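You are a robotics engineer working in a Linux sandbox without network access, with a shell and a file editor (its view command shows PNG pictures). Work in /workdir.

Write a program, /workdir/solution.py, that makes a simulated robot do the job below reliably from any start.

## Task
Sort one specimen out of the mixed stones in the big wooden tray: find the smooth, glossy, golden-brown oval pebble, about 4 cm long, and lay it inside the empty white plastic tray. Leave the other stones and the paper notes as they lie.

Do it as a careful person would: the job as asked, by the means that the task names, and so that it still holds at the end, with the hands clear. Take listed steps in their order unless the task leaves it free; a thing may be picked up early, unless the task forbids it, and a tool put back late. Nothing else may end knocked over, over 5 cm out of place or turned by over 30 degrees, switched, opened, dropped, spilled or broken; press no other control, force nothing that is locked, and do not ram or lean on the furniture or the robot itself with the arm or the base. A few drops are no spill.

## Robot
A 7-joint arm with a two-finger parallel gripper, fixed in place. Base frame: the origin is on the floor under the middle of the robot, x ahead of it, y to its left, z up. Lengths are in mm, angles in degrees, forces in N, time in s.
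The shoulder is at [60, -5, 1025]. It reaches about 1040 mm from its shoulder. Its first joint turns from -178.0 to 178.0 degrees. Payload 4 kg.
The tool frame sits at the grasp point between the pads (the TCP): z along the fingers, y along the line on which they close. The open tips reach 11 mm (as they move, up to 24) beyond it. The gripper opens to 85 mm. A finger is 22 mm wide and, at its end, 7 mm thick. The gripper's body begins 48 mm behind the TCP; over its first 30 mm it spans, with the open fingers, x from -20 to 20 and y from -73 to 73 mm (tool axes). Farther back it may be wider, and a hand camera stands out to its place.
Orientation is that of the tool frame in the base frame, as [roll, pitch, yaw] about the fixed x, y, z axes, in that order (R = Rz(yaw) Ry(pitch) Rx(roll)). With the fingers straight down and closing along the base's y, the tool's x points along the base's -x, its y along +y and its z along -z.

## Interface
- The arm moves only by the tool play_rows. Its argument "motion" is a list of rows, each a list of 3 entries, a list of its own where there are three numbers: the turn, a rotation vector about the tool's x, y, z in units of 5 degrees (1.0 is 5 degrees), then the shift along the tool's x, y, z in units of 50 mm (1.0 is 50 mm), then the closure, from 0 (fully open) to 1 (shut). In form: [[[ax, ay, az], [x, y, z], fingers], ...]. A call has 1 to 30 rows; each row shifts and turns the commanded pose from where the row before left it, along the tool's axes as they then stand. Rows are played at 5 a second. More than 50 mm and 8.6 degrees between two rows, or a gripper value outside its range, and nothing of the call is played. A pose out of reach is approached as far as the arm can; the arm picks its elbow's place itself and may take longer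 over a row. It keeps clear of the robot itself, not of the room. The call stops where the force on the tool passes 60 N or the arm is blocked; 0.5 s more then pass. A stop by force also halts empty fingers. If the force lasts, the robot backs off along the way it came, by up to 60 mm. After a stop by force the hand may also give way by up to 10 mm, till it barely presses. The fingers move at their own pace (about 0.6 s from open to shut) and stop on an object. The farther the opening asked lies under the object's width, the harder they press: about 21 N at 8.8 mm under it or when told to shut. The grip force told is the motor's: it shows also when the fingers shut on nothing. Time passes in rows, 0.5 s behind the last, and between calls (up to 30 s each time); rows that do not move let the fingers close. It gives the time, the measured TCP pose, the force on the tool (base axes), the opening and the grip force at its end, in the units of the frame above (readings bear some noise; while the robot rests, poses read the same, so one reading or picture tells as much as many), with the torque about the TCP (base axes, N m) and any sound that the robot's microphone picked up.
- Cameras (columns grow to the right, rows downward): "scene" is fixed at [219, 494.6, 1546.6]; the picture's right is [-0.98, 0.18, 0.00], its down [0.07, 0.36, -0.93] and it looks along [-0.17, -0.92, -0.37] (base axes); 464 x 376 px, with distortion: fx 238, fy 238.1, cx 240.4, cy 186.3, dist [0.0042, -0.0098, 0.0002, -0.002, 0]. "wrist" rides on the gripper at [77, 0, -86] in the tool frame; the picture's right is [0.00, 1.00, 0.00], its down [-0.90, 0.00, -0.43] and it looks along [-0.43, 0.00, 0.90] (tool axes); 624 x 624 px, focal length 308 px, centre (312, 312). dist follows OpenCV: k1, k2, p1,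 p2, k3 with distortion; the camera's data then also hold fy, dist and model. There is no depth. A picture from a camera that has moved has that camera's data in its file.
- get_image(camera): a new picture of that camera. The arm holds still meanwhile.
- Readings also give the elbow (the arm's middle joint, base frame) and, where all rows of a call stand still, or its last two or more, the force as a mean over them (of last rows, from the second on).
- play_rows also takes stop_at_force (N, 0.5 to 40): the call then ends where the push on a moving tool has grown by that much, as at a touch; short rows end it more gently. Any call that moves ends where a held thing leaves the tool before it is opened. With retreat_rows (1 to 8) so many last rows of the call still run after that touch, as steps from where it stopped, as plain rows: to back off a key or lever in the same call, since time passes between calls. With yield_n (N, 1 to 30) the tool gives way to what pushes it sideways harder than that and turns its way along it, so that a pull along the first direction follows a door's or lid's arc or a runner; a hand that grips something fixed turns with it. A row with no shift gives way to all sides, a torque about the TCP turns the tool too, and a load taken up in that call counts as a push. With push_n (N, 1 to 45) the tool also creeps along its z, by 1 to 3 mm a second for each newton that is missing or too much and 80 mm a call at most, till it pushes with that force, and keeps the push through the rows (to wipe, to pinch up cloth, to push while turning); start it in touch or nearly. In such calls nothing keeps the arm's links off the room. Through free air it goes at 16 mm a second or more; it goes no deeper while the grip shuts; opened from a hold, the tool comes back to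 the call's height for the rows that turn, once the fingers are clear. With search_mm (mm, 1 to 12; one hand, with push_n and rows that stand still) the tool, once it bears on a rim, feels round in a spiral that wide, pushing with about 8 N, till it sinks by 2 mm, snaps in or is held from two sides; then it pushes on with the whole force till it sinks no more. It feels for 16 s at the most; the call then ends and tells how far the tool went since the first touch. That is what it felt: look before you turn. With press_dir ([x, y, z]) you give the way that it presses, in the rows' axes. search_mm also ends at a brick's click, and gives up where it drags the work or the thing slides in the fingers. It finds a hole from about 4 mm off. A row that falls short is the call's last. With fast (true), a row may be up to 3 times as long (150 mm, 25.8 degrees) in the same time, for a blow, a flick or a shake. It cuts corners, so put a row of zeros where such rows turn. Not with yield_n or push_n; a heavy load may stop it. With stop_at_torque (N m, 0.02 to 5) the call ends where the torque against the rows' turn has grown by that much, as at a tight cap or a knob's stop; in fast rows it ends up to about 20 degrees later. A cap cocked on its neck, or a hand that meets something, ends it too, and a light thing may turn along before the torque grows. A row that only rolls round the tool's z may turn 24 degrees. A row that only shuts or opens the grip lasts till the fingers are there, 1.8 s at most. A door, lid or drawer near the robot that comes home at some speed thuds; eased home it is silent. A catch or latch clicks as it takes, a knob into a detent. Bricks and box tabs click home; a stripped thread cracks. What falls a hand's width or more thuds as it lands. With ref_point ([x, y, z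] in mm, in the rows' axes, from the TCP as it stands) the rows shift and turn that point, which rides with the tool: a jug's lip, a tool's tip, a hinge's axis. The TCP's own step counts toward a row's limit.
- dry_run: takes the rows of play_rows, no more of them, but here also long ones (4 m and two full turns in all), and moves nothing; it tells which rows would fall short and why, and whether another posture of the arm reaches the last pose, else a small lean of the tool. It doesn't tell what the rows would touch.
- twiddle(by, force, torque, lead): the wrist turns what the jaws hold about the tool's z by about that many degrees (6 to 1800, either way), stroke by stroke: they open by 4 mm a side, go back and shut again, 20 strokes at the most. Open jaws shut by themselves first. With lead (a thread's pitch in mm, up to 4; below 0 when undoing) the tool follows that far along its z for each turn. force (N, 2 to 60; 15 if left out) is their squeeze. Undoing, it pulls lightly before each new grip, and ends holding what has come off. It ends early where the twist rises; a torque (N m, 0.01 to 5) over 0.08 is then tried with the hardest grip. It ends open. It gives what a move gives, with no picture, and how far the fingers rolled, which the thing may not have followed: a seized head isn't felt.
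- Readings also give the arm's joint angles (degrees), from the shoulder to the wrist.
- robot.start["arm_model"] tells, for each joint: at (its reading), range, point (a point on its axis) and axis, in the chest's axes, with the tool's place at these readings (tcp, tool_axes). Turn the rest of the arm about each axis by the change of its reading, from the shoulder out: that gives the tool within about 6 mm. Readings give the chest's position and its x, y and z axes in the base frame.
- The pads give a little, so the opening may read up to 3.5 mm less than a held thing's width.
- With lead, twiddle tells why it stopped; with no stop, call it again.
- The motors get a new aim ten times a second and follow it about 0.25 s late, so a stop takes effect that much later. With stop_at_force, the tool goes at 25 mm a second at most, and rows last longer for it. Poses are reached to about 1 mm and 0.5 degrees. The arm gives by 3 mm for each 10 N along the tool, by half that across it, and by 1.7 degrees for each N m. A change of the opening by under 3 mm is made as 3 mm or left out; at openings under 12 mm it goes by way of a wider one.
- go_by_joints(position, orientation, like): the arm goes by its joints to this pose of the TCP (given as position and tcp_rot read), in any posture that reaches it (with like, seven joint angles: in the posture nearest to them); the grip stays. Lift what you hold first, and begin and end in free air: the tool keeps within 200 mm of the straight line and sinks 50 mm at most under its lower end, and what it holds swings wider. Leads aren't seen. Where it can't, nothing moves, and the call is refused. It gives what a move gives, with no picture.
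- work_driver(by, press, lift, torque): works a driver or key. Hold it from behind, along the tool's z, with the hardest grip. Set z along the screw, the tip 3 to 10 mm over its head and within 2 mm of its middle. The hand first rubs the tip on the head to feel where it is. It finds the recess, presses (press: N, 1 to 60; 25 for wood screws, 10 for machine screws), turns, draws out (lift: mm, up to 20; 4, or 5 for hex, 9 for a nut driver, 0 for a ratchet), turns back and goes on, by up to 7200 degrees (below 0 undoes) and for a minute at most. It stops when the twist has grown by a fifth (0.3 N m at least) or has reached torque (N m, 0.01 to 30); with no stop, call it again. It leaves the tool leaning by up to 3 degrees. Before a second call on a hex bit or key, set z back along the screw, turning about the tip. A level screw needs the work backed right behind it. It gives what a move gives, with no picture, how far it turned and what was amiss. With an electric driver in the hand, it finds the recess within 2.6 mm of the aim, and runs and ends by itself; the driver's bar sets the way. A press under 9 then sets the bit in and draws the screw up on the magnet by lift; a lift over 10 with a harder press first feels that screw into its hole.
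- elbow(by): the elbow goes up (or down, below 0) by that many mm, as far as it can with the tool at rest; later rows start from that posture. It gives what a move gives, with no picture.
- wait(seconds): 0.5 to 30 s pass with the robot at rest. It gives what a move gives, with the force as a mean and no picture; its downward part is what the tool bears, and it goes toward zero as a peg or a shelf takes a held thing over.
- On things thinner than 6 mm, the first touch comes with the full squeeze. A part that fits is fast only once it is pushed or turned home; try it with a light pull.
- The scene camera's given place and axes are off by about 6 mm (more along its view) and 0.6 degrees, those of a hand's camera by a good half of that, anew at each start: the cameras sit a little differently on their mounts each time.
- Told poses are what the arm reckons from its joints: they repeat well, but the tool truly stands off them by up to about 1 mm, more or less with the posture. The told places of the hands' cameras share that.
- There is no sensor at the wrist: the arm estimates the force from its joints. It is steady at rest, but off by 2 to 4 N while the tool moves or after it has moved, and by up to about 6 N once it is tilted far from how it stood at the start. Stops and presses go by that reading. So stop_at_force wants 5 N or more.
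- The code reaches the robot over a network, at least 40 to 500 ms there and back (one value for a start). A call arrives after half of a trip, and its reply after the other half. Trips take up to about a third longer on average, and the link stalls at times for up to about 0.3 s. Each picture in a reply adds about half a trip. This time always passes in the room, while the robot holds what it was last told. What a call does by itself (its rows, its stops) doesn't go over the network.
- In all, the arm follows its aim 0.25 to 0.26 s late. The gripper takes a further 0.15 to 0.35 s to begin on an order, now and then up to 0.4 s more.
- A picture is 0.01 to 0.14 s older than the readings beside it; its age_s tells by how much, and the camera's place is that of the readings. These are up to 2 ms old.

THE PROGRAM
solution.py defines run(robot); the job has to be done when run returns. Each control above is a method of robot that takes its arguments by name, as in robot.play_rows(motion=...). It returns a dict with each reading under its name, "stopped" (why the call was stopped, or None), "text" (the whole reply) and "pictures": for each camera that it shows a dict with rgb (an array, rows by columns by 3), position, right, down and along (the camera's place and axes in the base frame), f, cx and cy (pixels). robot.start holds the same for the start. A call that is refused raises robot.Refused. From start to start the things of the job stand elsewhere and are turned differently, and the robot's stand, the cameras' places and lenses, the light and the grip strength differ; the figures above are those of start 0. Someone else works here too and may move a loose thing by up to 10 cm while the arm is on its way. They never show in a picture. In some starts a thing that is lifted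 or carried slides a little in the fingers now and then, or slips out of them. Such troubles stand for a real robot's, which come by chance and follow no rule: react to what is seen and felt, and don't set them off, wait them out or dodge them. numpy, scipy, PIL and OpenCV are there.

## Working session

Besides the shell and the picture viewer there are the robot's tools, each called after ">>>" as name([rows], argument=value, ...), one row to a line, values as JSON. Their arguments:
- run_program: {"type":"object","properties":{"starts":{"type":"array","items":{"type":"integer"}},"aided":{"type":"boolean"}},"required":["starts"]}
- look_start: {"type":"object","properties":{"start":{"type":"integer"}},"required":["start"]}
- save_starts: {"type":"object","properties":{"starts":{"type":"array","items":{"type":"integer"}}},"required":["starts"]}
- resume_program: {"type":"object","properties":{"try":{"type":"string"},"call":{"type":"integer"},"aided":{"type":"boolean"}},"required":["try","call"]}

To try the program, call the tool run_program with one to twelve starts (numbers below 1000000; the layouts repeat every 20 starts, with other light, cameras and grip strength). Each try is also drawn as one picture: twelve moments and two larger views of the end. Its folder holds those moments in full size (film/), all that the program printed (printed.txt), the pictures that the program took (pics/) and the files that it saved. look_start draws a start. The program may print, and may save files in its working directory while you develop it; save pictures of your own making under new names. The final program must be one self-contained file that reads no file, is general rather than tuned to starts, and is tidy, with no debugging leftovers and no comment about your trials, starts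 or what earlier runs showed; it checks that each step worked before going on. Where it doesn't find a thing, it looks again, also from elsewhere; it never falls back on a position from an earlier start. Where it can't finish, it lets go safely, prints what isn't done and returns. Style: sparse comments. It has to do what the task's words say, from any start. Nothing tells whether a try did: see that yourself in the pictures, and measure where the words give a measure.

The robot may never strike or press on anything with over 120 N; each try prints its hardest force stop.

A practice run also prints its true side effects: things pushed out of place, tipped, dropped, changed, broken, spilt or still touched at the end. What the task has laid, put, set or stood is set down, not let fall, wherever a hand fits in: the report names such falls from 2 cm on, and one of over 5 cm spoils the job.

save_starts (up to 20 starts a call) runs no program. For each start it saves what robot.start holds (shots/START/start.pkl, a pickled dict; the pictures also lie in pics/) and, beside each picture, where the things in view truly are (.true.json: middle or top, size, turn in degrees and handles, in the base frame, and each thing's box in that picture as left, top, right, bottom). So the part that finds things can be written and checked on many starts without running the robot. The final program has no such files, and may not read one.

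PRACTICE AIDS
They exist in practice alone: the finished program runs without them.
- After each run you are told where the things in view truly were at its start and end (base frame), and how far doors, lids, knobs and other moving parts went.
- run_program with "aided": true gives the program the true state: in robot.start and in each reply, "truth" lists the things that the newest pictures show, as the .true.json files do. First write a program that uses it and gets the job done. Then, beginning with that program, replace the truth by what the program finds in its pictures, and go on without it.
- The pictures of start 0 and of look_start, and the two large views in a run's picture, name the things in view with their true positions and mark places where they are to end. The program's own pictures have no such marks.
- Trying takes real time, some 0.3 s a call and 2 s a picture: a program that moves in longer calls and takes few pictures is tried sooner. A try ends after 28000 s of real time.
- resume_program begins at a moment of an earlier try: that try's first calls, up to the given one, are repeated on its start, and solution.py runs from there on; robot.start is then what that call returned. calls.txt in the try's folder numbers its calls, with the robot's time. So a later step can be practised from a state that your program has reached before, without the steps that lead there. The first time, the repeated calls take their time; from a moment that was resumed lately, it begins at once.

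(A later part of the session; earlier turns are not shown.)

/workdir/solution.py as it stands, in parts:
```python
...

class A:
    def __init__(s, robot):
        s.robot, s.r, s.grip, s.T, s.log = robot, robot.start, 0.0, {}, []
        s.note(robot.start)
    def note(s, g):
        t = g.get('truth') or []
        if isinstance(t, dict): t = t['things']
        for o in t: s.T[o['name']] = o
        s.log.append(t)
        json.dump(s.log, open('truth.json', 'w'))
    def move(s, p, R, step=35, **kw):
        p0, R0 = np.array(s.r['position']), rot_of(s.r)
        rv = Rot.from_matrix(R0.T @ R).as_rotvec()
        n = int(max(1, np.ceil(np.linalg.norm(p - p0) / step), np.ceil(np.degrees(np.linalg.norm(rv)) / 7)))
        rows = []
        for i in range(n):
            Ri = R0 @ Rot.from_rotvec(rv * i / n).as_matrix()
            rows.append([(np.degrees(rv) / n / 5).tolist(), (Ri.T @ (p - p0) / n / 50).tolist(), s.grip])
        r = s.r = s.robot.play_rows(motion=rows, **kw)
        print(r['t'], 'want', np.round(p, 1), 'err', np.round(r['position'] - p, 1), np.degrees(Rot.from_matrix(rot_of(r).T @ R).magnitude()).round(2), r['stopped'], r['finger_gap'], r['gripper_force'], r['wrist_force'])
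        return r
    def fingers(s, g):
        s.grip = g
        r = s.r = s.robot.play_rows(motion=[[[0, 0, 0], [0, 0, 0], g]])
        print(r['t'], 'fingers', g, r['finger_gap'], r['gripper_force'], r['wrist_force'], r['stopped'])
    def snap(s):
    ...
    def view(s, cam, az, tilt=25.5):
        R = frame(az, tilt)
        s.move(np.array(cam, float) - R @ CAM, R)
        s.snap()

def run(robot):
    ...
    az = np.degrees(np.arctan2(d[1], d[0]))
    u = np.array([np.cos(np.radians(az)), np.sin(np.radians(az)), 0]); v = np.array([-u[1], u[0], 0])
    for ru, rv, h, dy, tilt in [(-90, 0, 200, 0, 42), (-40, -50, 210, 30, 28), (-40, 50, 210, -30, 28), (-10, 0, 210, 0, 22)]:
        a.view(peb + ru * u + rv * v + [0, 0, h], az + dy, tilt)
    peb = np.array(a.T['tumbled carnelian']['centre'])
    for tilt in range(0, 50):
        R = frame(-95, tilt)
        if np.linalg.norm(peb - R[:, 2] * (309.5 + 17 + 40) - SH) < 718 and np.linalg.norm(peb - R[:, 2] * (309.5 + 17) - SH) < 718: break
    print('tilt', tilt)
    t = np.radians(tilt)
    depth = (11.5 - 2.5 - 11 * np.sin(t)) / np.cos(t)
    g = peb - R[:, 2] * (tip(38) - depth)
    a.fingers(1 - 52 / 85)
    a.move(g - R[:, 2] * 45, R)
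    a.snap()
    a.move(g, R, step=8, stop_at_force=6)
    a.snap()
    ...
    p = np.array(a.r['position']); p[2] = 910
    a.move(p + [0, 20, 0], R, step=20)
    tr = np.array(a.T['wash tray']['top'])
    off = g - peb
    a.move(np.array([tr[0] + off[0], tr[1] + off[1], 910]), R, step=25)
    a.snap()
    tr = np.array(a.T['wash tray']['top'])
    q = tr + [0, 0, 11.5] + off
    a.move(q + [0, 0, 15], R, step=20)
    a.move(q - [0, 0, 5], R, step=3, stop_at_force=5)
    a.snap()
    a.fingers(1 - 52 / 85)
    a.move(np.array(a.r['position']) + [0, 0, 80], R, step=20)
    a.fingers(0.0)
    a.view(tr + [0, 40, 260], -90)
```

>>> run_program(starts=[0,14,18], aided=true)

```text
start 0: the program ran to its end; ended at 46 s after 32 calls; force stops 0; side effects: none; picture: runs/003_start0/film.png
truly, at the start (base frame, mm): tumbled carnelian middle [331.0, -724.0, 820.0], turned -180.0 degrees; wash tray top [353.0, -362.0, 804.0], turned -57.0 degrees; white plastic tray middle [353.0, -362.0, 812.0], turned -57.0 degrees
truly, at the end (base frame, mm): tumbled carnelian middle [355.0, -361.0, 815.0], turned -179.0 degrees; wash tray top [353.0, -362.0, 804.0], turned -57.0 degrees; white plastic tray middle [353.0, -362.0, 812.0], turned -57.0 degrees; blue agate slice middle [365.0, -665.0, 811.0], turned 180.0 degrees; long dark amethyst middle [209.0, -655.0, 824.0], turned 180.0 degrees; green agate note middle [366.0, -689.0, 810.0], its own corners [[384.0, -658.0, 808.0], [342.0, -666.0, 808.0], [327.0, -703.0, 808.0], [391.0, -711.0, 819.0]], 100% lying open; white magnesite slab middle [274.0, -683.0, 815.0], turned 180.0 degrees
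3.9 want [ 231.6 -288.6 1139.2] err [ 0.2  0.4 -0. ] 0.28 None 85.1 0.0 [-2.3, -1.0, 1.0]
7.0 want [ 251.6 -528.6 1089.2] err [-1.3 -0.1 -1.2] 0.29 None 85.1 0.2 [-1.7, -1.8, -0.2]
9.7 want [ 299.4 -640.1  904.6] err [-1.1 -0.4  1.5] 0.35 None 85.1 0.1 [-3.7, -0.5, 1.2]
11.9 want [ 248.8 -686.7  917.9] err [ 1.7 -0.1 -0.9] 0.42 None 85.1 0.1 [-2.8, 0.0, 0.0]
15.6 want [ 368.2 -641.7  917.9] err [-1.7 -0.8 -0.1] 0.37 None 85.1 0.1 [-1.0, -0.7, 1.0]
17.8 want [ 313.7 -678.   921.4] err [ 1.8 -0.5  0.9] 0.32 None 85.1 0.1 [-2.5, 0.3, 1.2]
tilt 12
20.5 fingers 0.388235294117647 52.0 0.0 [-4.0, -0.4, 1.0] None
22.1 want [ 332.1 -711.5  879.2] err [0.1 0.4 1.2] 0.2 None 52.4 0.0 [-3.2, -0.5, 0.7]
25.3 want [ 331.3 -720.8  835.1] err [-0.6 -0.2 -0.9] 0.13 None 52.4 0.1 [-2.0, -0.9, -0.4]
27.7 fingers 1.0 37.3 20.5 [-3.1, 0.3, 0.9] None
29.8 want [ 332.1 -711.5  879.2] err [ 0.1 -0.5 -0.2] 0.16 None 37.3 21.0 [-0.4, 0.4, -1.2]
31.4 want [ 332.2 -692.   910. ] err [-0.1  0.7 -0.4] 0.14 None 37.3 21.6 [0.3, 0.5, -2.1]
34.9 want [ 353.3 -358.8  910. ] err [1.  0.2 1.5] 0.0 None 37.3 21.0 [-3.0, 0.2, -0.5]
36.9 want [ 353.3 -358.8  845.6] err [ 0.2 -0.1 -0. ] 0.1 None 37.3 21.0 [-1.6, -0.8, 1.4]
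39.0 want [ 353.3 -358.8  825.6] err [0.8 1.1 5.5] 0.14 stopped in row 7: the force on the tool changed by as much as was asked; the commanded pose now lies on the row's line, as far along as the tool got 37.3 20.4 [-1.5, -0.7, 2.3]
40.7 fingers 0.388235294117647 52.0 0.1 [-1.2, -0.9, 2.0] None
42.3 want [ 354.1 -357.8  911.1] err [-1.1  0.   0.1] 0.1 None 51.5 0.0 [-0.4, -1.9, -1.2]
43.6 fingers 0.0 85.1 0.1 [-0.7, -2.0, -0.9] None
45.0 want [ 353.  -289.5  953.2] err [ 0.1  0.3 -0. ] 0.38 None 85.1 0.1 [-1.9, -0.9, -0.8]

start 14: the program ran to its end; ended at 39 s after 32 calls; force stops 0; side effects: none; picture: runs/003_start14/film.png
truly, at the start (base frame, mm): tumbled carnelian middle [331.0, -774.0, 820.0], turned -180.0 degrees; wash tray top [411.0, -443.0, 804.0], turned 155.0 degrees; white plastic tray middle [411.0, -443.0, 812.0], turned 155.0 degrees; narrow geode half middle [432.0, -676.0, 817.0], turned 180.0 degrees; dark blue dyed geode half middle [499.0, -662.0, 817.0], turned 180.0 degrees
truly, at the end (base frame, mm): tumbled carnelian middle [411.0, -444.0, 815.0], turned 180.0 degrees; wash tray top [411.0, -443.0, 804.0], turned 155.0 degrees; white plastic tray middle [411.0, -443.0, 812.0], turned 155.0 degrees; wide pink geode half middle [431.0, -722.0, 822.0], turned 180.0 degrees; green agate note middle [366.0, -739.0, 810.0], its own corners [[383.0, -708.0, 808.0], [342.0, -716.0, 808.0], [327.0, -753.0, 808.0], [391.0, -761.0, 819.0]], 100% lying open; pink rimmed geode half middle [428.0, -779.0, 822.0], turned 180.0 degrees
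3.8 want [ 231.6 -288.6 1139.2] err [-0.1  0.3 -0.6] 0.1 None 85.0 0.0 [0.3, -0.6, 2.3]
6.3 want [ 251.6 -528.6 1089.2] err [ 0.6 -0.3 -0.2] 0.27 None 85.0 0.0 [0.2, 1.4, 1.2]
8.8 want [ 301.2 -689.4  904.6] err [1.8 0.5 1.9] 0.43 None 85.0 0.1 [-0.4, 0.5, 3.4]
10.6 want [ 249.6 -734.9  917.9] err [-0.8  0.1 -2.4] 0.14 None 85.0 0.1 [1.4, -0.4, 2.1]
13.3 want [ 369.9 -692.5  917.9] err [-0.4 -1.   0.6] 0.47 None 85.0 0.0 [0.5, 0.7, 0.8]
15.1 want [ 314.7 -727.6  921.4] err [ 1.4  1.  -0.6] 0.62 None 85.0 0.0 [1.5, 1.2, 2.0]
tilt 21
16.7 fingers 0.388235294117647 52.3 0.0 [1.1, 1.7, 1.9] None
18.1 want [ 332.9 -751.9  877.8] err [ 0.7 -0.4 -0. ] 0.48 None 52.3 0.1 [0.7, -1.0, 1.9]
20.8 want [ 331.5 -768.   835.8] err [-0.5  0.4 -0.2] 0.25 None 52.3 0.2 [0.9, 0.4, 1.1]
22.7 fingers 1.0 37.1 31.0 [0.9, 0.6, 1.3] None
24.6 want [ 332.9 -751.9  877.8] err [ 0.3 -0.  -0.1] 0.45 None 37.1 30.8 [0.4, 0.3, 0.2]
25.9 want [ 333.2 -731.9  910. ] err [0.6 0.2 0.7] 0.31 None 37.1 31.1 [0.3, 0.5, 0.7]
29.2 want [ 411.5 -437.   910. ] err [-0.5 -0.2 -1.5] 0.32 None 37.1 30.4 [-0.7, 0.0, 2.2]
30.9 want [ 411.5 -437.   846.3] err [-0.2 -0.4 -0.9] 0.34 None 37.1 30.7 [0.9, 0.1, -0.6]
33.0 want [ 411.5 -437.   826.3] err [0.5 0.1 5.2] 0.3 stopped in row 7: the force on the tool changed by as much as was asked; the commanded pose now lies on the row's line, as far along as the tool got 37.1 31.1 [0.9, 0.5, 1.7]
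34.4 fingers 0.388235294117647 52.6 0.2 [1.1, 0.4, 1.3] None
35.9 want [ 412.  -436.9  911.5] err [ 0.3 -0.1  0.6] 0.34 None 52.6 0.1 [0.3, 0.1, 0.0]
37.3 fingers 0.0 85.0 0.1 [0.4, 0.0, 0.3] None
38.5 want [ 411.  -370.5  953.2] err [-0.3  0.2 -0.6] 0.6 None 85.0 0.1 [0.2, -0.4, 1.4]

start 18: the program ran to its end; ended at 38 s after 32 calls; force stops 0; side effects: none; picture: runs/003_start18/film.png
truly, at the start (base frame, mm): tumbled carnelian middle [231.0, -674.0, 820.0], turned -180.0 degrees; wash tray top [57.0, -399.0, 804.0], turned -166.0 degrees; white plastic tray middle [57.0, -399.0, 812.0], turned -166.0 degrees; big amethyst cluster middle [77.0, -562.0, 829.0], turned -180.0 degrees; small bismuth bar middle [149.0, -553.0, 812.0], turned 180.0 degrees; bismuth crystal middle [156.0, -572.0, 816.0], turned 180.0 degrees; green bismuth note middle [170.0, -574.0, 808.0], its own corners [[193.0, -551.0, 809.0], [151.0, -546.0, 808.0], [143.0, -598.0, 808.0], [197.0, -596.0, 808.0]], 100% lying open; peach stilbite on basalt middle [232.0, -569.0, 820.0], turned 180.0 degrees; long dark amethyst middle [109.0, -605.0, 824.0], turned 180.0 degrees; green stilbite note middle [234.0, -562.0, 808.0], its own corners [[264.0, -541.0, 808.0], [206.0, -539.0, 808.0], [216.0, -591.0, 808.0], [255.0, -588.0, 808.0]], 100% lying open; pale amethyst middle [59.0, -609.0, 829.0], turned 180.0 degrees; alabaster slab middle [170.0, -609.0, 814.0], turned 180.0 degrees; pink amethyst note middle [78.0, -601.0, 808.0], its own corners [[101.0, -576.0, 808.0], [52.0, -583.0, 808.0], [57.0, -622.0, 808.0], [99.0, -627.0, 808.0]], 100% lying open; green magnesite note middle [181.0, -623.0, 808.0], its own corners [[202.0, -594.0, 809.0], [156.0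, -600.0, 808.0], [148.0, -640.0, 808.0], [207.0, -650.0, 808.0]], 100% lying open; white magnesite slab middle [174.0, -633.0, 815.0], turned 180.0 degrees; red agate geode middle [305.0, -565.0, 819.0], turned 180.0 degrees
truly, at the end (base frame, mm): tumbled carnelian middle [57.0, -398.0, 815.0], turned -178.0 degrees; wash tray top [57.0, -399.0, 804.0], turned -166.0 degrees; white plastic tray middle [57.0, -399.0, 812.0], turned -166.0 degrees; big amethyst cluster middle [77.0, -562.0, 829.0], turned -180.0 degrees; bismuth crystal middle [156.0, -572.0, 816.0], turned 180.0 degrees; green bismuth note middle [170.0, -574.0, 808.0], its own corners [[193.0, -551.0, 809.0], [151.0, -546.0, 808.0], [143.0, -598.0, 808.0], [197.0, -596.0, 808.0]], 100% lying open; pale amethyst middle [59.0, -609.0, 829.0], turned 180.0 degrees; pink amethyst note middle [78.0, -601.0, 808.0], its own corners [[101.0, -576.0, 808.0], [52.0, -583.0, 808.0], [57.0, -622.0, 808.0], [99.0, -627.0, 808.0]], 100% lying open; long dark amethyst middle [109.0, -605.0, 824.0], turned 180.0 degrees; peach stilbite on basalt middle [232.0, -569.0, 820.0], turned 180.0 degrees; green stilbite note middle [234.0, -562.0, 808.0], its own corners [[264.0, -541.0, 808.0], [206.0, -539.0, 808.0], [216.0, -591.0, 808.0], [255.0, -588.0, 808.0]], 100% lying open; alabaster slab middle [170.0, -609.0, 814.0], turned 180.0 degrees; small dark amethyst middle [50.0, -633.0, 818.0], turned 180.0 degrees; porcelain streak plate middle [-120.0, -590.0, 803.0], turned 180.0 degrees; green magnesite note middle [181.0, -623.0, 808.0], its own corners [[202.0, -594.0, 809.0], [156.0, -600.0, 808.0], [148.0, -640.0, 808.0], [207.0, -650.0, 808.0]], 100% lying open; white magnesite slab middle [174.0, -633.0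, 815.0], turned 180.0 degrees
3.8 want [ 231.6 -288.6 1139.2] err [ 0.7  0.  -0. ] 0.21 None 85.1 0.0 [1.6, 0.0, 2.3]
6.3 want [ 251.6 -528.6 1089.2] err [-0.3 -0.5 -0.6] 0.18 None 85.1 0.0 [0.8, 0.5, 1.0]
8.2 want [ 208.8 -587.1  904.6] err [0.2 0.6 1.1] 0.3 None 85.1 0.0 [-1.0, 1.8, 2.7]
10.0 want [ 153.4 -627.9  917.9] err [-0.2 -0.1 -0.7] 0.31 None 85.1 0.2 [-0.5, 0.6, 1.4]
12.5 want [ 277.  -596.3  917.9] err [-0.6  0.1  0.5] 0.41 None 85.1 0.0 [-0.1, 1.2, 1.4]
14.4 want [ 218.8 -626.4  921.4] err [ 0.6 -0.4  0.2] 0.24 None 85.1 0.1 [1.1, -0.5, 1.0]
tilt 0
15.9 fingers 0.388235294117647 52.1 0.1 [1.2, -0.4, 1.0] None
17.7 want [ 231.  -674.   878.3] err [ 0.3  0.4 -0.6] 0.58 None 52.1 0.0 [1.2, 1.0, 1.5]
20.3 want [ 231.  -674.   833.3] err [-0.3 -0.9  0.1] 0.22 None 52.1 0.2 [-0.2, -1.2, 1.6]
22.1 fingers 1.0 37.2 38.8 [-0.1, -1.4, 1.3] None
23.8 want [ 231.  -674.   878.3] err [-0.6  0.4 -0. ] 0.36 None 36.4 36.8 [1.5, -2.1, 0.2]
25.0 want [ 230.4 -653.6  910. ] err [ 0.1  0.  -0.8] 0.33 None 36.4 37.4 [1.3, -0.7, -0.3]
28.2 want [  57. -399.  910.] err [-0.6  0.1 -0.6] 0.32 None 36.4 36.7 [1.9, -1.4, 0.0]
29.7 want [  57.  -399.   843.8] err [ 0.9 -0.2  0.3] 0.37 None 36.4 36.8 [0.9, -0.4, -0.6]
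31.7 want [  57.  -399.   823.8] err [0.3 0.  6. ] 0.46 stopped in row 7: the force on the tool changed by as much as was asked; the commanded pose now lies on the row's line, as far along as the tool got 36.4 36.4 [2.1, -1.4, -0.3]
33.1 fingers 0.388235294117647 52.9 0.1 [1.8, -1.1, -0.4] None
34.5 want [  57.1 -399.   909.7] err [-0.6  0.3  0.2] 0.33 None 52.9 0.0 [1.4, 0.3, 0.4]
35.8 fingers 0.0 85.1 0.0 [1.4, 0.3, 0.4] None
37.5 want [  57.  -326.5  953.2] err [ 0.   0.3 -0.8] 0.32 None 85.1 0.0 [0.8, 0.7, -1.7]
```

```bash
cd /workdir; cat > mont.py <<'EOF'
import sys,glob,cv2,numpy as np
def mont(files,out,cols=4,size=400):
    ims=[]
    for f in files:
        a=cv2.resize(cv2.imread(f),(size,size),interpolation=cv2.INTER_AREA); cv2.putText(a,f.split('/')[1]+' '+f.split('/')[-1][:3],(3,size-8),0,.45,(0,255,255),1); ims.append(a)
    while len(ims)%cols: ims.append(np.zeros_like(ims[0]))
    cv2.imwrite(out,np.vstack([np.hstack(ims[i:i+cols]) for i in range(0,len(ims),cols)]))
if __name__=='__main__':
    fs=sorted(glob.glob(sys.argv[1]+'/pics/*wrist.png'))[1:]
    if len(sys.argv)>2: fs=eval('fs['+sys.argv[2]+']')
    mont(fs,'v/m.png',cols=int(sys.argv[3]) if len(sys.argv)>3 else 5,size=int(sys.argv[4]) if len(sys.argv)>4 else 360)
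EOF
python3 mont.py runs/003_start14; ls runs/003_start14/pics | grep png
```

```text
000_scene.png
000_wrist.png
002_wrist.png
005_wrist.png
007_wrist.png
009_wrist.png
012_wrist.png
014_wrist.png
017_wrist.png
020_wrist.png
022_wrist.png
024_wrist.png
028_wrist.png
032_wrist.png
038_wrist.png
```

View /workdir/v/m.png

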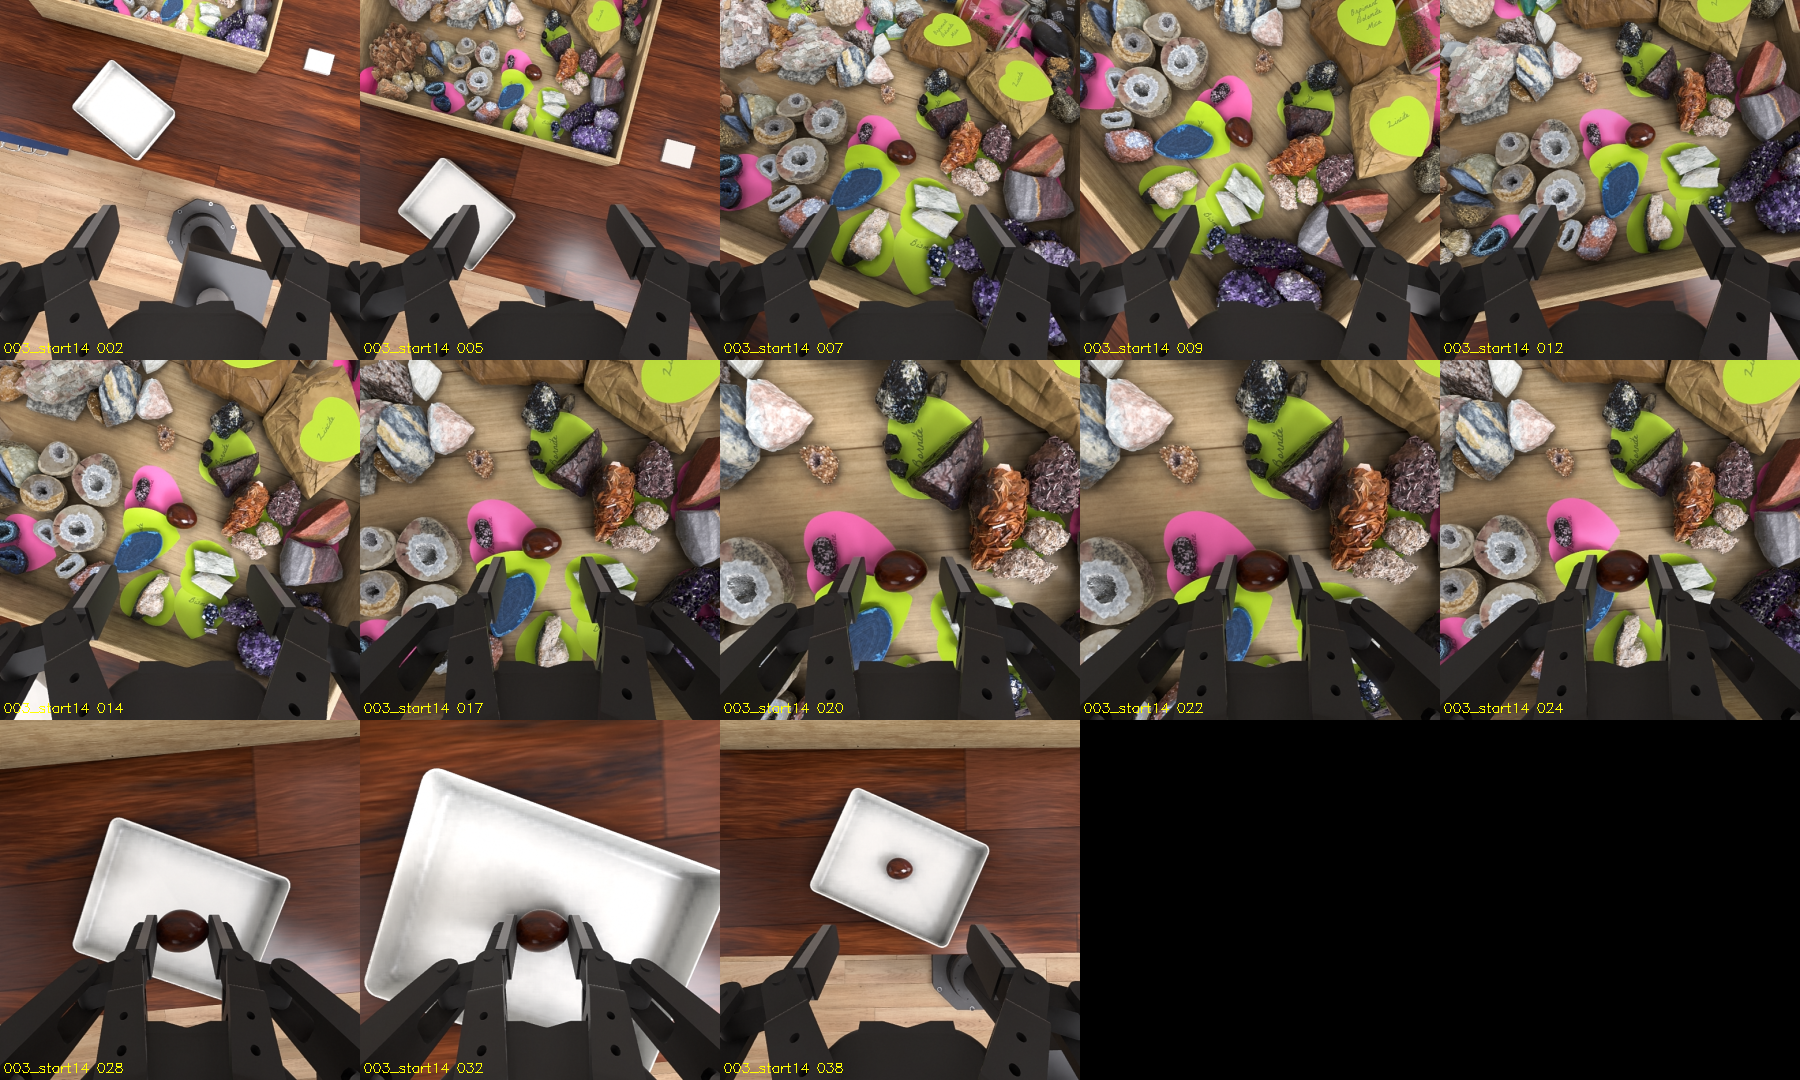

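```bash
cd /workdir; python3 - <<'EOF'
s=open('solution.py').read()
s=s.replace("class A:\n","LOG = open('log.txt', 'w')\ndef log(*a):\n    print(*a, file=LOG, flush=True)\n\nclass A:\n")
s=s.replace("        print(r['t'], 'want'","        if r['stopped'] and 'changed by as much' not in r['stopped']: print(r['t'], r['position'], r['stopped'], r['finger_gap'])\n        log(r['t'], 'want'").replace("print(r['t'], 'fingers'","log(r['t'], 'fingers'").replace("print('tilt'","log('tilt'")
s=s.replace("    a.move(q + [0, 0, 15], R, step=20)\n","""    if a.r['finger_gap'] < 20:
        print('lost', a.r['text'])
        a.fingers(0.0)
        a.view([260, -560, 1200], -75)
        return
    a.move(q + [0, 0, 15], R, step=20)
""")
open('solution.py','w').write(s)
EOF
```

```text
(no output)
```

>>> run_program(starts=[1,2,3,4,5,6,7,8,9,10,11,12], aided=true)

```text
start 1: the program ran to its end; ended at 53 s after 32 calls; force stops 0; side effects: none; picture: runs/004_start1/film.png
truly, at the start (base frame, mm): tumbled carnelian middle [281.0, -724.0, 820.0], turned -180.0 degrees; wash tray top [301.0, -347.0, 804.0], turned -165.0 degrees; porcelain streak plate middle [-70.0, -640.0, 803.0], turned 180.0 degrees; steel pin magnet middle [-190.0, -640.0, 813.0], turned 180.0 degrees; big amethyst cluster middle [127.0, -612.0, 829.0], turned -180.0 degrees
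truly, at the end (base frame, mm): tumbled carnelian middle [301.0, -347.0, 815.0], turned -180.0 degrees; wash tray top [301.0, -347.0, 804.0], turned -165.0 degrees; white plastic tray middle [301.0, -347.0, 812.0], turned -165.0 degrees; green stilbite note middle [284.0, -612.0, 808.0], its own corners [[314.0, -591.0, 808.0], [256.0, -589.0, 808.0], [266.0, -641.0, 808.0], [305.0, -638.0, 808.0]], 100% lying open; peach stilbite on basalt middle [282.0, -619.0, 820.0], turned 180.0 degrees; red agate geode middle [355.0, -615.0, 819.0], turned 180.0 degrees; narrow geode half middle [382.0, -626.0, 817.0], turned 180.0 degrees; green bismuth note middle [220.0, -624.0, 808.0], its own corners [[243.0, -601.0, 809.0], [201.0, -596.0, 808.0], [193.0, -648.0, 808.0], [247.0, -646.0, 808.0]], 100% lying open; bismuth crystal middle [206.0, -622.0, 816.0], turned 180.0 degrees; dark blue dyed geode half middle [449.0, -612.0, 817.0], turned 180.0 degrees; big amethyst cluster middle [127.0, -612.0, 829.0], turned -180.0 degrees; pink geodes note middle [453.0, -626.0, 808.0], its own corners [[476.0, -596.0, 808.0], [427.0, -604.0, 808.0], [426.0, -647.0, 808.0], [476.0, -655.0, 808.0]], 100% lying open; blue agate slice middle [315.0, -665.0, 811.0], turned 180.0 degrees; alabaster slab middle [220.0, -659.0, 814.0], turned 180.0 degrees; small grey geode half middle [419.0, -654.0, 816.0], turned 180.0 degrees; teal dyed geode half middle [472.0, -637.0, 817.0], turned 180.0 degrees

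start 2: the program ran to its end; ended at 48 s after 32 calls; force stops 0; side effects: none; picture: runs/004_start2/film.png
truly, at the start (base frame, mm): tumbled carnelian middle [281.0, -774.0, 820.0], turned -180.0 degrees; wash tray top [158.0, -445.0, 804.0], turned 37.0 degrees; white plastic tray middle [158.0, -445.0, 812.0], turned 37.0 degrees; big amethyst cluster middle [127.0, -662.0, 829.0], turned -180.0 degrees; bismuth crystal middle [206.0, -672.0, 816.0], turned 180.0 degrees; green bismuth note middle [220.0, -674.0, 808.0], its own corners [[243.0, -651.0, 809.0], [201.0, -646.0, 808.0], [193.0, -698.0, 808.0], [247.0, -696.0, 808.0]], 100% lying open; pale amethyst middle [109.0, -709.0, 829.0], turned 180.0 degrees; long dark amethyst middle [159.0, -705.0, 824.0], turned 180.0 degrees; peach stilbite on basalt middle [282.0, -669.0, 820.0], turned 180.0 degrees; green stilbite note middle [284.0, -662.0, 808.0], its own corners [[314.0, -641.0, 808.0], [256.0, -639.0, 808.0], [266.0, -691.0, 808.0], [305.0, -688.0, 808.0]], 100% lying open; alabaster slab middle [220.0, -709.0, 814.0], turned 180.0 degrees; green magnesite note middle [231.0, -723.0, 808.0], its own corners [[252.0, -694.0, 809.0], [206.0, -700.0, 808.0], [198.0, -740.0, 808.0], [257.0, -750.0, 808.0]], 100% lying open; red agate geode middle [355.0, -665.0, 819.0], turned 180.0 degrees; white magnesite slab middle [224.0, -733.0, 815.0], turned 180.0 degrees; grey and purple jasper middle [121.0, -769.0, 822.0], turned 180.0 degrees; blue agate slice middle [315.0, -715.0, 811.0], turned 180.0 degrees
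truly, at the end (base frame, mm): tumbled carnelian middle [158.0, -444.0, 815.0], turned -180.0 degrees; wash tray top [158.0, -445.0, 804.0], turned 37.0 degrees; white plastic tray middle [158.0, -445.0, 812.0], turned 37.0 degrees; porcelain streak plate middle [-70.0, -690.0, 803.0], turned 180.0 degrees; green agate note middle [315.0, -739.0, 810.0], its own corners [[333.0, -708.0, 808.0], [292.0, -716.0, 808.0], [277.0, -753.0, 808.0], [341.0, -761.0, 819.0]], 100% lying open; wide pink geode half middle [381.0, -722.0, 822.0], turned 180.0 degrees

start 3: the program ran to its end; ended at 45 s after 32 calls; force stops 0; side effects: none; picture: runs/004_start3/film.png
truly, at the start (base frame, mm): tumbled carnelian middle [231.0, -724.0, 820.0], turned -180.0 degrees; wash tray top [100.0, -395.0, 804.0], turned 113.0 degrees; white plastic tray middle [100.0, -395.0, 812.0], turned 113.0 degrees; red agate geode middle [305.0, -615.0, 819.0], turned 180.0 degrees; peach stilbite on basalt middle [232.0, -619.0, 820.0], turned 180.0 degrees; narrow geode half middle [332.0, -626.0, 817.0], turned 180.0 degrees; green stilbite note middle [234.0, -612.0, 808.0], its own corners [[264.0, -591.0, 808.0], [206.0, -589.0, 808.0], [216.0, -641.0, 808.0], [255.0, -638.0, 808.0]], 100% lying open; dark blue dyed geode half middle [399.0, -612.0, 817.0], turned 180.0 degrees; green bismuth note middle [170.0, -624.0, 808.0], its own corners [[193.0, -601.0, 809.0], [151.0, -596.0, 808.0], [143.0, -648.0, 808.0], [197.0, -646.0, 808.0]], 100% lying open; pink geodes note middle [403.0, -626.0, 808.0], its own corners [[426.0, -596.0, 808.0], [377.0, -604.0, 808.0], [376.0, -647.0, 808.0], [426.0, -655.0, 808.0]], 100% lying open; bismuth crystal middle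 [156.0, -622.0, 816.0], turned 180.0 degrees; teal dyed geode half middle [422.0, -637.0, 817.0], turned 180.0 degrees; small grey geode half middle [369.0, -654.0, 816.0], turned 180.0 degrees; wide pink geode half middle [331.0, -672.0, 822.0], turned 180.0 degrees; blue agate slice middle [265.0, -665.0, 811.0], turned 180.0 degrees; round desert rose middle [510.0, -605.0, 827.0], turned -180.0 degrees
truly, at the end (base frame, mm): tumbled carnelian middle [101.0, -393.0, 815.0], turned -175.0 degrees; wash tray top [100.0, -395.0, 804.0], turned 113.0 degrees; white plastic tray middle [100.0, -395.0, 812.0], turned 113.0 degrees; big amethyst cluster middle [77.0, -612.0, 829.0], turned -180.0 degrees; bismuth crystal middle [156.0, -622.0, 816.0], turned 180.0 degrees; green bismuth note middle [170.0, -624.0, 808.0], its own corners [[193.0, -601.0, 809.0], [151.0, -596.0, 808.0], [143.0, -648.0, 808.0], [197.0, -646.0, 808.0]], 100% lying open; peach stilbite on basalt middle [232.0, -619.0, 820.0], turned 180.0 degrees; green stilbite note middle [234.0, -612.0, 808.0], its own corners [[264.0, -591.0, 808.0], [206.0, -589.0, 808.0], [216.0, -641.0, 808.0], [255.0, -638.0, 808.0]], 100% lying open; long dark amethyst middle [109.0, -655.0, 824.0], turned 180.0 degrees; pale amethyst middle [59.0, -659.0, 829.0], turned 180.0 degrees; alabaster slab middle [170.0, -659.0, 814.0], turned 180.0 degrees; red agate geode middle [305.0, -615.0, 819.0], turned 180.0 degrees; green magnesite note middle [181.0, -673.0, 808.0], its own corners [[202.0, -644.0, 809.0], [156.0, -650.0, 808.0], [148.0, -690.0, 808.0], [207.0, -700.0, 808.0]], 100% lying open; small dark amethyst middle [50.0, -683.0, 818.0], turned 180.0 degrees; white magnesite slab middle [174.0,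 -683.0, 815.0], turned 180.0 degrees; narrow geode half middle [332.0, -626.0, 817.0], turned 180.0 degrees

start 4: the program ran to its end; ended at 45 s after 32 calls; force stops 0; side effects: none; picture: runs/004_start4/film.png
truly, at the start (base frame, mm): wash tray top [277.0, -357.0, 804.0], turned 166.0 degrees; white plastic tray middle [277.0, -357.0, 812.0], turned 166.0 degrees
truly, at the end (base frame, mm): tumbled carnelian middle [276.0, -357.0, 815.0], turned -180.0 degrees; wash tray top [277.0, -357.0, 804.0], turned 166.0 degrees; white plastic tray middle [277.0, -357.0, 812.0], turned 166.0 degrees; long dark amethyst middle [159.0, -655.0, 824.0], turned 180.0 degrees; wide pink geode half middle [381.0, -672.0, 822.0], turned 180.0 degrees; pale amethyst middle [109.0, -659.0, 829.0], turned 180.0 degrees

start 5: the program ran to its end; ended at 46 s after 32 calls; force stops 0; side effects: none; picture: runs/004_start5/film.png
truly, at the start (base frame, mm): tumbled carnelian middle [231.0, -723.0, 820.0], turned -180.0 degrees; wash tray top [365.0, -386.0, 804.0], turned -25.0 degrees; white plastic tray middle [365.0, -386.0, 812.0], turned -25.0 degrees; peach stilbite on basalt middle [232.0, -618.0, 820.0], turned -180.0 degrees; green stilbite note middle [234.0, -612.0, 808.0], its own corners [[264.0, -590.0, 808.0], [206.0, -589.0, 808.0], [217.0, -641.0, 808.0], [255.0, -638.0, 808.0]], 100% lying open; red agate geode middle [305.0, -615.0, 819.0], turned 180.0 degrees; bismuth crystal middle [156.0, -622.0, 816.0], turned 180.0 degrees; green bismuth note middle [170.0, -624.0, 808.0], its own corners [[193.0, -601.0, 809.0], [151.0, -596.0, 808.0], [143.0, -648.0, 808.0], [198.0, -646.0, 808.0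]], 100% lying open; big amethyst cluster middle [77.0, -612.0, 829.0], turned -180.0 degrees; narrow geode half middle [332.0, -626.0, 817.0], turned 180.0 degrees; alabaster slab middle [170.0, -659.0, 814.0], turned 180.0 degrees; dark blue dyed geode half middle [399.0, -611.0, 817.0], turned 180.0 degrees; long dark amethyst middle [109.0, -655.0, 824.0], turned -180.0 degrees; blue agate slice middle [265.0, -664.0, 811.0], turned -180.0 degrees; green magnesite note middle [181.0, -673.0, 808.0], its own corners [[203.0, -643.0, 809.0], [156.0, -650.0, 808.0], [148.0, -690.0, 808.0], [207.0, -699.0, 808.0]], 100% lying open; wide pink geode half middle [331.0, -672.0, 822.0], turned 180.0 degrees
truly, at the end (base frame, mm): tumbled carnelian middle [365.0, -385.0, 815.0], turned -178.0 degrees; wash tray top [365.0, -386.0, 804.0], turned -25.0 degrees; white plastic tray middle [365.0, -386.0, 812.0], turned -25.0 degrees; wide pink geode half middle [331.0, -672.0, 822.0], turned 180.0 degrees; ochre geode half middle [381.0, -694.0, 820.0], turned 180.0 degrees; green agate note middle [266.0, -689.0, 810.0], its own corners [[284.0, -658.0, 808.0], [242.0, -666.0, 808.0], [228.0, -703.0, 808.0], [291.0, -711.0, 819.0]], 100% lying open

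start 6: the program ran to its end; ended at 38 s after 32 calls; force stops 0; side effects: none; picture: runs/004_start6/film.png
truly, at the start (base frame, mm): tumbled carnelian middle [281.0, -774.0, 820.0], turned -180.0 degrees; wash tray top [208.0, -472.0, 804.0], turned -85.0 degrees; porcelain streak plate middle [-70.0, -690.0, 803.0], turned 180.0 degrees; steel pin magnet middle [-190.0, -690.0, 813.0], turned 180.0 degrees; big amethyst cluster middle [127.0, -662.0, 829.0], turned -180.0 degrees; white plastic tray middle [208.0, -472.0, 812.0], turned -85.0 degrees; pale amethyst middle [109.0, -709.0, 829.0], turned 180.0 degrees
truly, at the end (base frame, mm): tumbled carnelian middle [208.0, -472.0, 815.0], turned -180.0 degrees; wash tray top [208.0, -472.0, 804.0], turned -85.0 degrees; white plastic tray middle [208.0, -472.0, 812.0], turned -85.0 degrees; big amethyst cluster middle [127.0, -662.0, 829.0], turned -180.0 degrees; bismuth crystal middle [206.0, -672.0, 816.0], turned 180.0 degrees; green bismuth note middle [220.0, -674.0, 808.0], its own corners [[243.0, -651.0, 809.0], [201.0, -646.0, 808.0], [193.0, -698.0, 808.0], [247.0, -696.0, 808.0]], 100% lying open; peach stilbite on basalt middle [282.0, -669.0, 820.0], turned 180.0 degrees; green stilbite note middle [284.0, -662.0, 808.0], its own corners [[314.0, -641.0, 808.0], [256.0, -639.0, 808.0], [266.0, -691.0, 808.0], [305.0, -688.0, 808.0]], 100% lying open; red agate geode middle [355.0, -665.0, 819.0], turned 180.0 degrees; long dark amethyst middle [159.0, -705.0, 824.0], turned 180.0 degrees; alabaster slab middle [220.0, -709.0, 814.0], turned 180.0 degrees; pale amethyst middle [109.0, -709.0, 829.0], turned 180.0 degrees; narrow geode half middle [382.0, -676.0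, 817.0], turned 180.0 degrees; green magnesite note middle [231.0, -723.0, 808.0], its own corners [[252.0, -694.0, 809.0], [206.0, -700.0, 808.0], [198.0, -740.0, 808.0], [257.0, -750.0, 808.0]], 100% lying open; white magnesite slab middle [224.0, -733.0, 815.0], turned 180.0 degrees; blue agate slice middle [315.0, -715.0, 811.0], turned 180.0 degrees

start 7: the program ran to its end; ended at 39 s after 32 calls; force stops 0; side effects: none; picture: runs/004_start7/film.png
truly, at the start (base frame, mm): tumbled carnelian middle [281.0, -724.0, 820.0], turned -180.0 degrees; wash tray top [212.0, -418.0, 804.0], turned -55.0 degrees; white plastic tray middle [212.0, -418.0, 812.0], turned -55.0 degrees; dark blue dyed geode half middle [449.0, -612.0, 817.0], turned 180.0 degrees; round desert rose middle [560.0, -605.0, 827.0], turned -180.0 degrees; pink geodes note middle [453.0, -626.0, 808.0], its own corners [[476.0, -596.0, 808.0], [427.0, -604.0, 808.0], [426.0, -647.0, 808.0], [476.0, -655.0, 808.0]], 100% lying open; red agate geode middle [355.0, -615.0, 819.0], turned 180.0 degrees; narrow geode half middle [382.0, -626.0, 817.0], turned 180.0 degrees; teal dyed geode half middle [472.0, -637.0, 817.0], turned 180.0 degrees; gypsum fan middle [544.0, -634.0, 823.0], turned 180.0 degrees; small gypsum fan middle [515.0, -643.0, 820.0], turned 180.0 degrees; curled pink heart note middle [606.0, -615.0, 816.0], its own corners [[611.0, -594.0, 836.0], [586.0, -594.0, 808.0], [594.0, -640.0, 808.0], [612.0, -640.0, 828.0]], 62% lying open; small grey geode half middle [419.0, -654.0, 816.0], turned 180.0 degrees; peach stilbite on basalt middle [282.0, -619.0, 820.0], turned 180.0 degrees; green stilbite note middle [284.0, -612.0, 808.0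], its own corners [[314.0, -591.0, 808.0], [256.0, -589.0, 808.0], [266.0, -641.0, 808.0], [305.0, -638.0, 808.0]], 100% lying open
truly, at the end (base frame, mm): tumbled carnelian middle [212.0, -417.0, 815.0], turned -180.0 degrees; wash tray top [212.0, -418.0, 804.0], turned -55.0 degrees; white plastic tray middle [212.0, -418.0, 812.0], turned -55.0 degrees; big amethyst cluster middle [127.0, -612.0, 829.0], turned -180.0 degrees; bismuth crystal middle [206.0, -622.0, 816.0], turned 180.0 degrees; green bismuth note middle [220.0, -624.0, 808.0], its own corners [[243.0, -601.0, 809.0], [201.0, -596.0, 808.0], [193.0, -648.0, 808.0], [247.0, -646.0, 808.0]], 100% lying open; peach stilbite on basalt middle [282.0, -619.0, 820.0], turned 180.0 degrees; green stilbite note middle [284.0, -612.0, 808.0], its own corners [[314.0, -591.0, 808.0], [256.0, -589.0, 808.0], [266.0, -641.0, 808.0], [305.0, -638.0, 808.0]], 100% lying open; red agate geode middle [355.0, -615.0, 819.0], turned 180.0 degrees; long dark amethyst middle [159.0, -655.0, 824.0], turned 180.0 degrees; alabaster slab middle [220.0, -659.0, 814.0], turned 180.0 degrees; pale amethyst middle [109.0, -659.0, 829.0], turned 180.0 degrees; narrow geode half middle [382.0, -626.0, 817.0], turned 180.0 degrees; green magnesite note middle [231.0, -673.0, 808.0], its own corners [[252.0, -644.0, 809.0], [206.0, -650.0, 808.0], [198.0, -690.0, 808.0], [257.0, -700.0, 808.0]], 100% lying open; blue agate slice middle [315.0, -665.0, 811.0], turned 180.0 degrees; white magnesite slab middle [224.0, -683.0, 815.0], turned 180.0 degrees

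start 8: the program ran to its end; ended at 39 s after 32 calls; force stops 0; side effects: none; picture: runs/004_start8/film.png
truly, at the start (base frame, mm): tumbled carnelian middle [231.0, -723.0, 820.0], turned -180.0 degrees; wash tray top [106.0, -421.0, 804.0], turned -109.0 degrees; white plastic tray middle [106.0, -421.0, 812.0], turned -109.0 degrees
truly, at the end (base frame, mm): tumbled carnelian middle [107.0, -421.0, 815.0], turned -179.0 degrees; wash tray top [106.0, -421.0, 804.0], turned -109.0 degrees; white plastic tray middle [106.0, -421.0, 812.0], turned -109.0 degrees; small bismuth bar middle [149.0, -603.0, 812.0], turned -180.0 degrees; big amethyst cluster middle [77.0, -612.0, 829.0], turned -180.0 degrees; bismuth crystal middle [156.0, -622.0, 816.0], turned 180.0 degrees; green bismuth note middle [170.0, -624.0, 808.0], its own corners [[193.0, -601.0, 809.0], [151.0, -596.0, 808.0], [143.0, -648.0, 808.0], [198.0, -646.0, 808.0]], 100% lying open; peach stilbite on basalt middle [232.0, -618.0, 820.0], turned -180.0 degrees; green stilbite note middle [234.0, -612.0, 808.0], its own corners [[264.0, -590.0, 808.0], [206.0, -589.0, 808.0], [217.0, -641.0, 808.0], [255.0, -638.0, 808.0]], 100% lying open; long dark amethyst middle [109.0, -655.0, 824.0], turned -180.0 degrees; pale amethyst middle [59.0, -659.0, 829.0], turned 180.0 degrees; alabaster slab middle [170.0, -659.0, 814.0], turned 180.0 degrees; red agate geode middle [305.0, -615.0, 819.0], turned 180.0 degrees; green magnesite note middle [181.0, -673.0, 808.0], its own corners [[203.0, -643.0, 809.0], [156.0, -650.0, 808.0], [148.0, -690.0, 808.0], [207.0, -699.0, 808.0]], 100% lying open; small dark amethyst middle [51.0, -683.0, 818.0], turned 180.0 degrees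; white magnesite slab middle [175.0, -683.0, 815.0], turned 180.0 degrees

start 9: the program ran to its end; ended at 40 s after 32 calls; force stops 0; side effects: none; picture: runs/004_start9/film.png
truly, at the start (base frame, mm): tumbled carnelian middle [281.0, -724.0, 820.0], turned -180.0 degrees; wash tray top [402.0, -432.0, 804.0], turned -13.0 degrees; white plastic tray middle [402.0, -432.0, 812.0], turned -13.0 degrees
truly, at the end (base frame, mm): tumbled carnelian middle [402.0, -432.0, 815.0], turned -180.0 degrees; wash tray top [402.0, -432.0, 804.0], turned -13.0 degrees; white plastic tray middle [402.0, -432.0, 812.0], turned -13.0 degrees; dark blue dyed geode half middle [449.0, -612.0, 817.0], turned 180.0 degrees; red agate geode middle [355.0, -615.0, 819.0], turned 180.0 degrees; narrow geode half middle [382.0, -626.0, 817.0], turned 180.0 degrees; pink geodes note middle [453.0, -626.0, 808.0], its own corners [[476.0, -596.0, 808.0], [427.0, -604.0, 808.0], [426.0, -647.0, 808.0], [476.0, -655.0, 808.0]], 100% lying open; teal dyed geode half middle [472.0, -637.0, 817.0], turned 180.0 degrees; peach stilbite on basalt middle [282.0, -619.0, 820.0], turned 180.0 degrees; green stilbite note middle [284.0, -612.0, 808.0], its own corners [[314.0, -591.0, 808.0], [256.0, -589.0, 808.0], [266.0, -641.0, 808.0], [305.0, -638.0, 808.0]], 100% lying open; round desert rose middle [560.0, -605.0, 827.0], turned -180.0 degrees; small grey geode half middle [419.0, -654.0, 816.0], turned 180.0 degrees; gypsum fan middle [544.0, -634.0, 823.0], turned 180.0 degrees; small gypsum fan middle [515.0, -643.0, 820.0], turned 180.0 degrees; wide pink geode half middle [381.0, -672.0, 822.0], turned 180.0 degrees; blue agate slice middle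 [315.0, -665.0, 811.0], turned 180.0 degrees

start 10: the program ran to its end; ended at 43 s after 32 calls; force stops 0; side effects: none; picture: runs/004_start10/film.png
truly, at the start (base frame, mm): tumbled carnelian middle [281.0, -724.0, 820.0], turned -180.0 degrees; wash tray top [281.0, -405.0, 804.0], turned -133.0 degrees; big amethyst cluster middle [127.0, -612.0, 829.0], turned -180.0 degrees; porcelain streak plate middle [-70.0, -640.0, 803.0], turned 180.0 degrees; pale amethyst middle [109.0, -659.0, 829.0], turned 180.0 degrees; steel pin magnet middle [-190.0, -640.0, 813.0], turned 180.0 degrees
truly, at the end (base frame, mm): tumbled carnelian middle [281.0, -403.0, 815.0], turned -180.0 degrees; wash tray top [281.0, -405.0, 804.0], turned -133.0 degrees; white plastic tray middle [281.0, -405.0, 812.0], turned -133.0 degrees; peach stilbite on basalt middle [282.0, -619.0, 820.0], turned 180.0 degrees; green stilbite note middle [284.0, -612.0, 808.0], its own corners [[314.0, -591.0, 808.0], [256.0, -589.0, 808.0], [266.0, -641.0, 808.0], [305.0, -638.0, 808.0]], 100% lying open; red agate geode middle [355.0, -615.0, 819.0], turned 180.0 degrees; green bismuth note middle [220.0, -624.0, 808.0], its own corners [[243.0, -601.0, 809.0], [201.0, -596.0, 808.0], [193.0, -648.0, 808.0], [247.0, -646.0, 808.0]], 100% lying open; bismuth crystal middle [206.0, -622.0, 816.0], turned 180.0 degrees; narrow geode half middle [382.0, -626.0, 817.0], turned 180.0 degrees; big amethyst cluster middle [127.0, -612.0, 829.0], turned -180.0 degrees; dark blue dyed geode half middle [449.0, -612.0, 817.0], turned 180.0 degrees; alabaster slab middle [220.0, -659.0, 814.0], turned 180.0 degrees; blue agate slice middle [314.0, -665.0, 811.0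], turned 177.0 degrees; pink geodes note middle [453.0, -626.0, 808.0], its own corners [[476.0, -596.0, 808.0], [427.0, -604.0, 808.0], [426.0, -647.0, 808.0], [476.0, -655.0, 808.0]], 100% lying open; long dark amethyst middle [159.0, -655.0, 824.0], turned 180.0 degrees; green magnesite note middle [231.0, -673.0, 808.0], its own corners [[252.0, -644.0, 809.0], [206.0, -650.0, 808.0], [198.0, -690.0, 808.0], [257.0, -700.0, 808.0]], 100% lying open

start 11: the program ran to its end; ended at 38 s after 32 calls; force stops 0; side effects: none; picture: runs/004_start11/film.png
truly, at the start (base frame, mm): tumbled carnelian middle [231.0, -723.0, 820.0], turned -180.0 degrees; wash tray top [346.0, -452.0, 804.0], turned -168.0 degrees; porcelain streak plate middle [-120.0, -640.0, 803.0], turned -180.0 degrees; big amethyst cluster middle [77.0, -612.0, 829.0], turned -180.0 degrees; steel pin magnet middle [-240.0, -640.0, 813.0], turned -180.0 degrees; pale amethyst middle [59.0, -659.0, 829.0], turned 180.0 degrees; long dark amethyst middle [109.0, -655.0, 824.0], turned -180.0 degrees; bismuth crystal middle [156.0, -622.0, 816.0], turned 180.0 degrees; grey and purple jasper middle [72.0, -719.0, 822.0], turned 180.0 degrees; green bismuth note middle [170.0, -624.0, 808.0], its own corners [[193.0, -601.0, 809.0], [151.0, -596.0, 808.0], [143.0, -648.0, 808.0], [198.0, -646.0, 808.0]], 100% lying open; alabaster slab middle [170.0, -659.0, 814.0], turned 180.0 degrees; green magnesite note middle [181.0, -673.0, 808.0], its own corners [[203.0, -643.0, 809.0], [156.0, -650.0, 808.0], [148.0, -690.0, 808.0], [207.0, -699.0, 808.0]], 100% lying open; white magnesite slab middle [175.0, -683.0, 815.0], turned 180.0 degrees; red banded jasper middle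 [73.0, -773.0, 823.0], turned 180.0 degrees; long pink dolomite middle [144.0, -718.0, 816.0], turned 180.0 degrees; small pink dolomite middle [128.0, -739.0, 817.0], turned 180.0 degrees
truly, at the end (base frame, mm): tumbled carnelian middle [346.0, -453.0, 815.0], turned -180.0 degrees; wash tray top [346.0, -452.0, 804.0], turned -168.0 degrees; white plastic tray middle [346.0, -452.0, 812.0], turned -168.0 degrees; dark blue dyed geode half middle [399.0, -611.0, 817.0], turned 180.0 degrees; red agate geode middle [305.0, -615.0, 819.0], turned 180.0 degrees; narrow geode half middle [332.0, -626.0, 817.0], turned 180.0 degrees; pink geodes note middle [403.0, -625.0, 808.0], its own corners [[426.0, -596.0, 808.0], [377.0, -604.0, 808.0], [377.0, -647.0, 808.0], [426.0, -655.0, 808.0]], 100% lying open; peach stilbite on basalt middle [232.0, -618.0, 820.0], turned -180.0 degrees; green stilbite note middle [234.0, -612.0, 808.0], its own corners [[264.0, -590.0, 808.0], [206.0, -589.0, 808.0], [217.0, -641.0, 808.0], [255.0, -638.0, 808.0]], 100% lying open; teal dyed geode half middle [422.0, -637.0, 817.0], turned -180.0 degrees; round desert rose middle [510.0, -605.0, 827.0], turned -180.0 degrees; small grey geode half middle [369.0, -654.0, 816.0], turned -180.0 degrees; wide pink geode half middle [331.0, -672.0, 822.0], turned 180.0 degrees; small gypsum fan middle [465.0, -642.0, 820.0], turned 180.0 degrees; gypsum fan middle [495.0, -633.0, 823.0], turned 180.0 degrees; blue agate slice middle [265.0, -664.0, 811.0], turned 180.0 degrees

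start 12: the program ran to its end; ended at 42 s after 32 calls; force stops 0; side effects: none; picture: runs/004_start12/film.png
truly, at the start (base frame, mm): tumbled carnelian middle [231.0, -774.0, 820.0], turned -180.0 degrees; wash tray top [1.0, -450.0, 804.0], turned -90.0 degrees; white plastic tray middle [1.0, -450.0, 812.0], turned -90.0 degrees; steel pin magnet middle [-240.0, -690.0, 813.0], turned 180.0 degrees
truly, at the end (base frame, mm): tumbled carnelian middle [2.0, -448.0, 815.0], turned -178.0 degrees; wash tray top [1.0, -450.0, 804.0], turned -90.0 degrees; white plastic tray middle [1.0, -450.0, 812.0], turned -90.0 degrees; big amethyst cluster middle [77.0, -662.0, 829.0], turned -180.0 degrees; pale amethyst middle [59.0, -709.0, 829.0], turned 180.0 degrees; bismuth crystal middle [156.0, -672.0, 816.0], turned 180.0 degrees; porcelain streak plate middle [-120.0, -690.0, 803.0], turned 180.0 degrees; green bismuth note middle [170.0, -674.0, 808.0], its own corners [[193.0, -651.0, 809.0], [151.0, -646.0, 808.0], [143.0, -698.0, 808.0], [197.0, -696.0, 808.0]], 100% lying open; long dark amethyst middle [109.0, -705.0, 824.0], turned 180.0 degrees; peach stilbite on basalt middle [232.0, -669.0, 820.0], turned 180.0 degrees; alabaster slab middle [170.0, -709.0, 814.0], turned 180.0 degrees; green stilbite note middle [234.0, -662.0, 808.0], its own corners [[264.0, -641.0, 808.0], [206.0, -639.0, 808.0], [216.0, -691.0, 808.0], [255.0, -688.0, 808.0]], 100% lying open; green magnesite note middle [181.0, -723.0, 808.0], its own corners [[202.0, -694.0, 809.0], [156.0, -700.0, 808.0], [148.0, -740.0, 808.0], [207.0, -750.0, 808.0]], 100% lying open; steel pin magnet middle [-240.0, -690.0, 813.0], turned 180.0 degrees;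 white magnesite slab middle [174.0, -733.0, 815.0], turned 180.0 degrees; grey and purple jasper middle [71.0, -769.0, 822.0], turned 180.0 degrees
```

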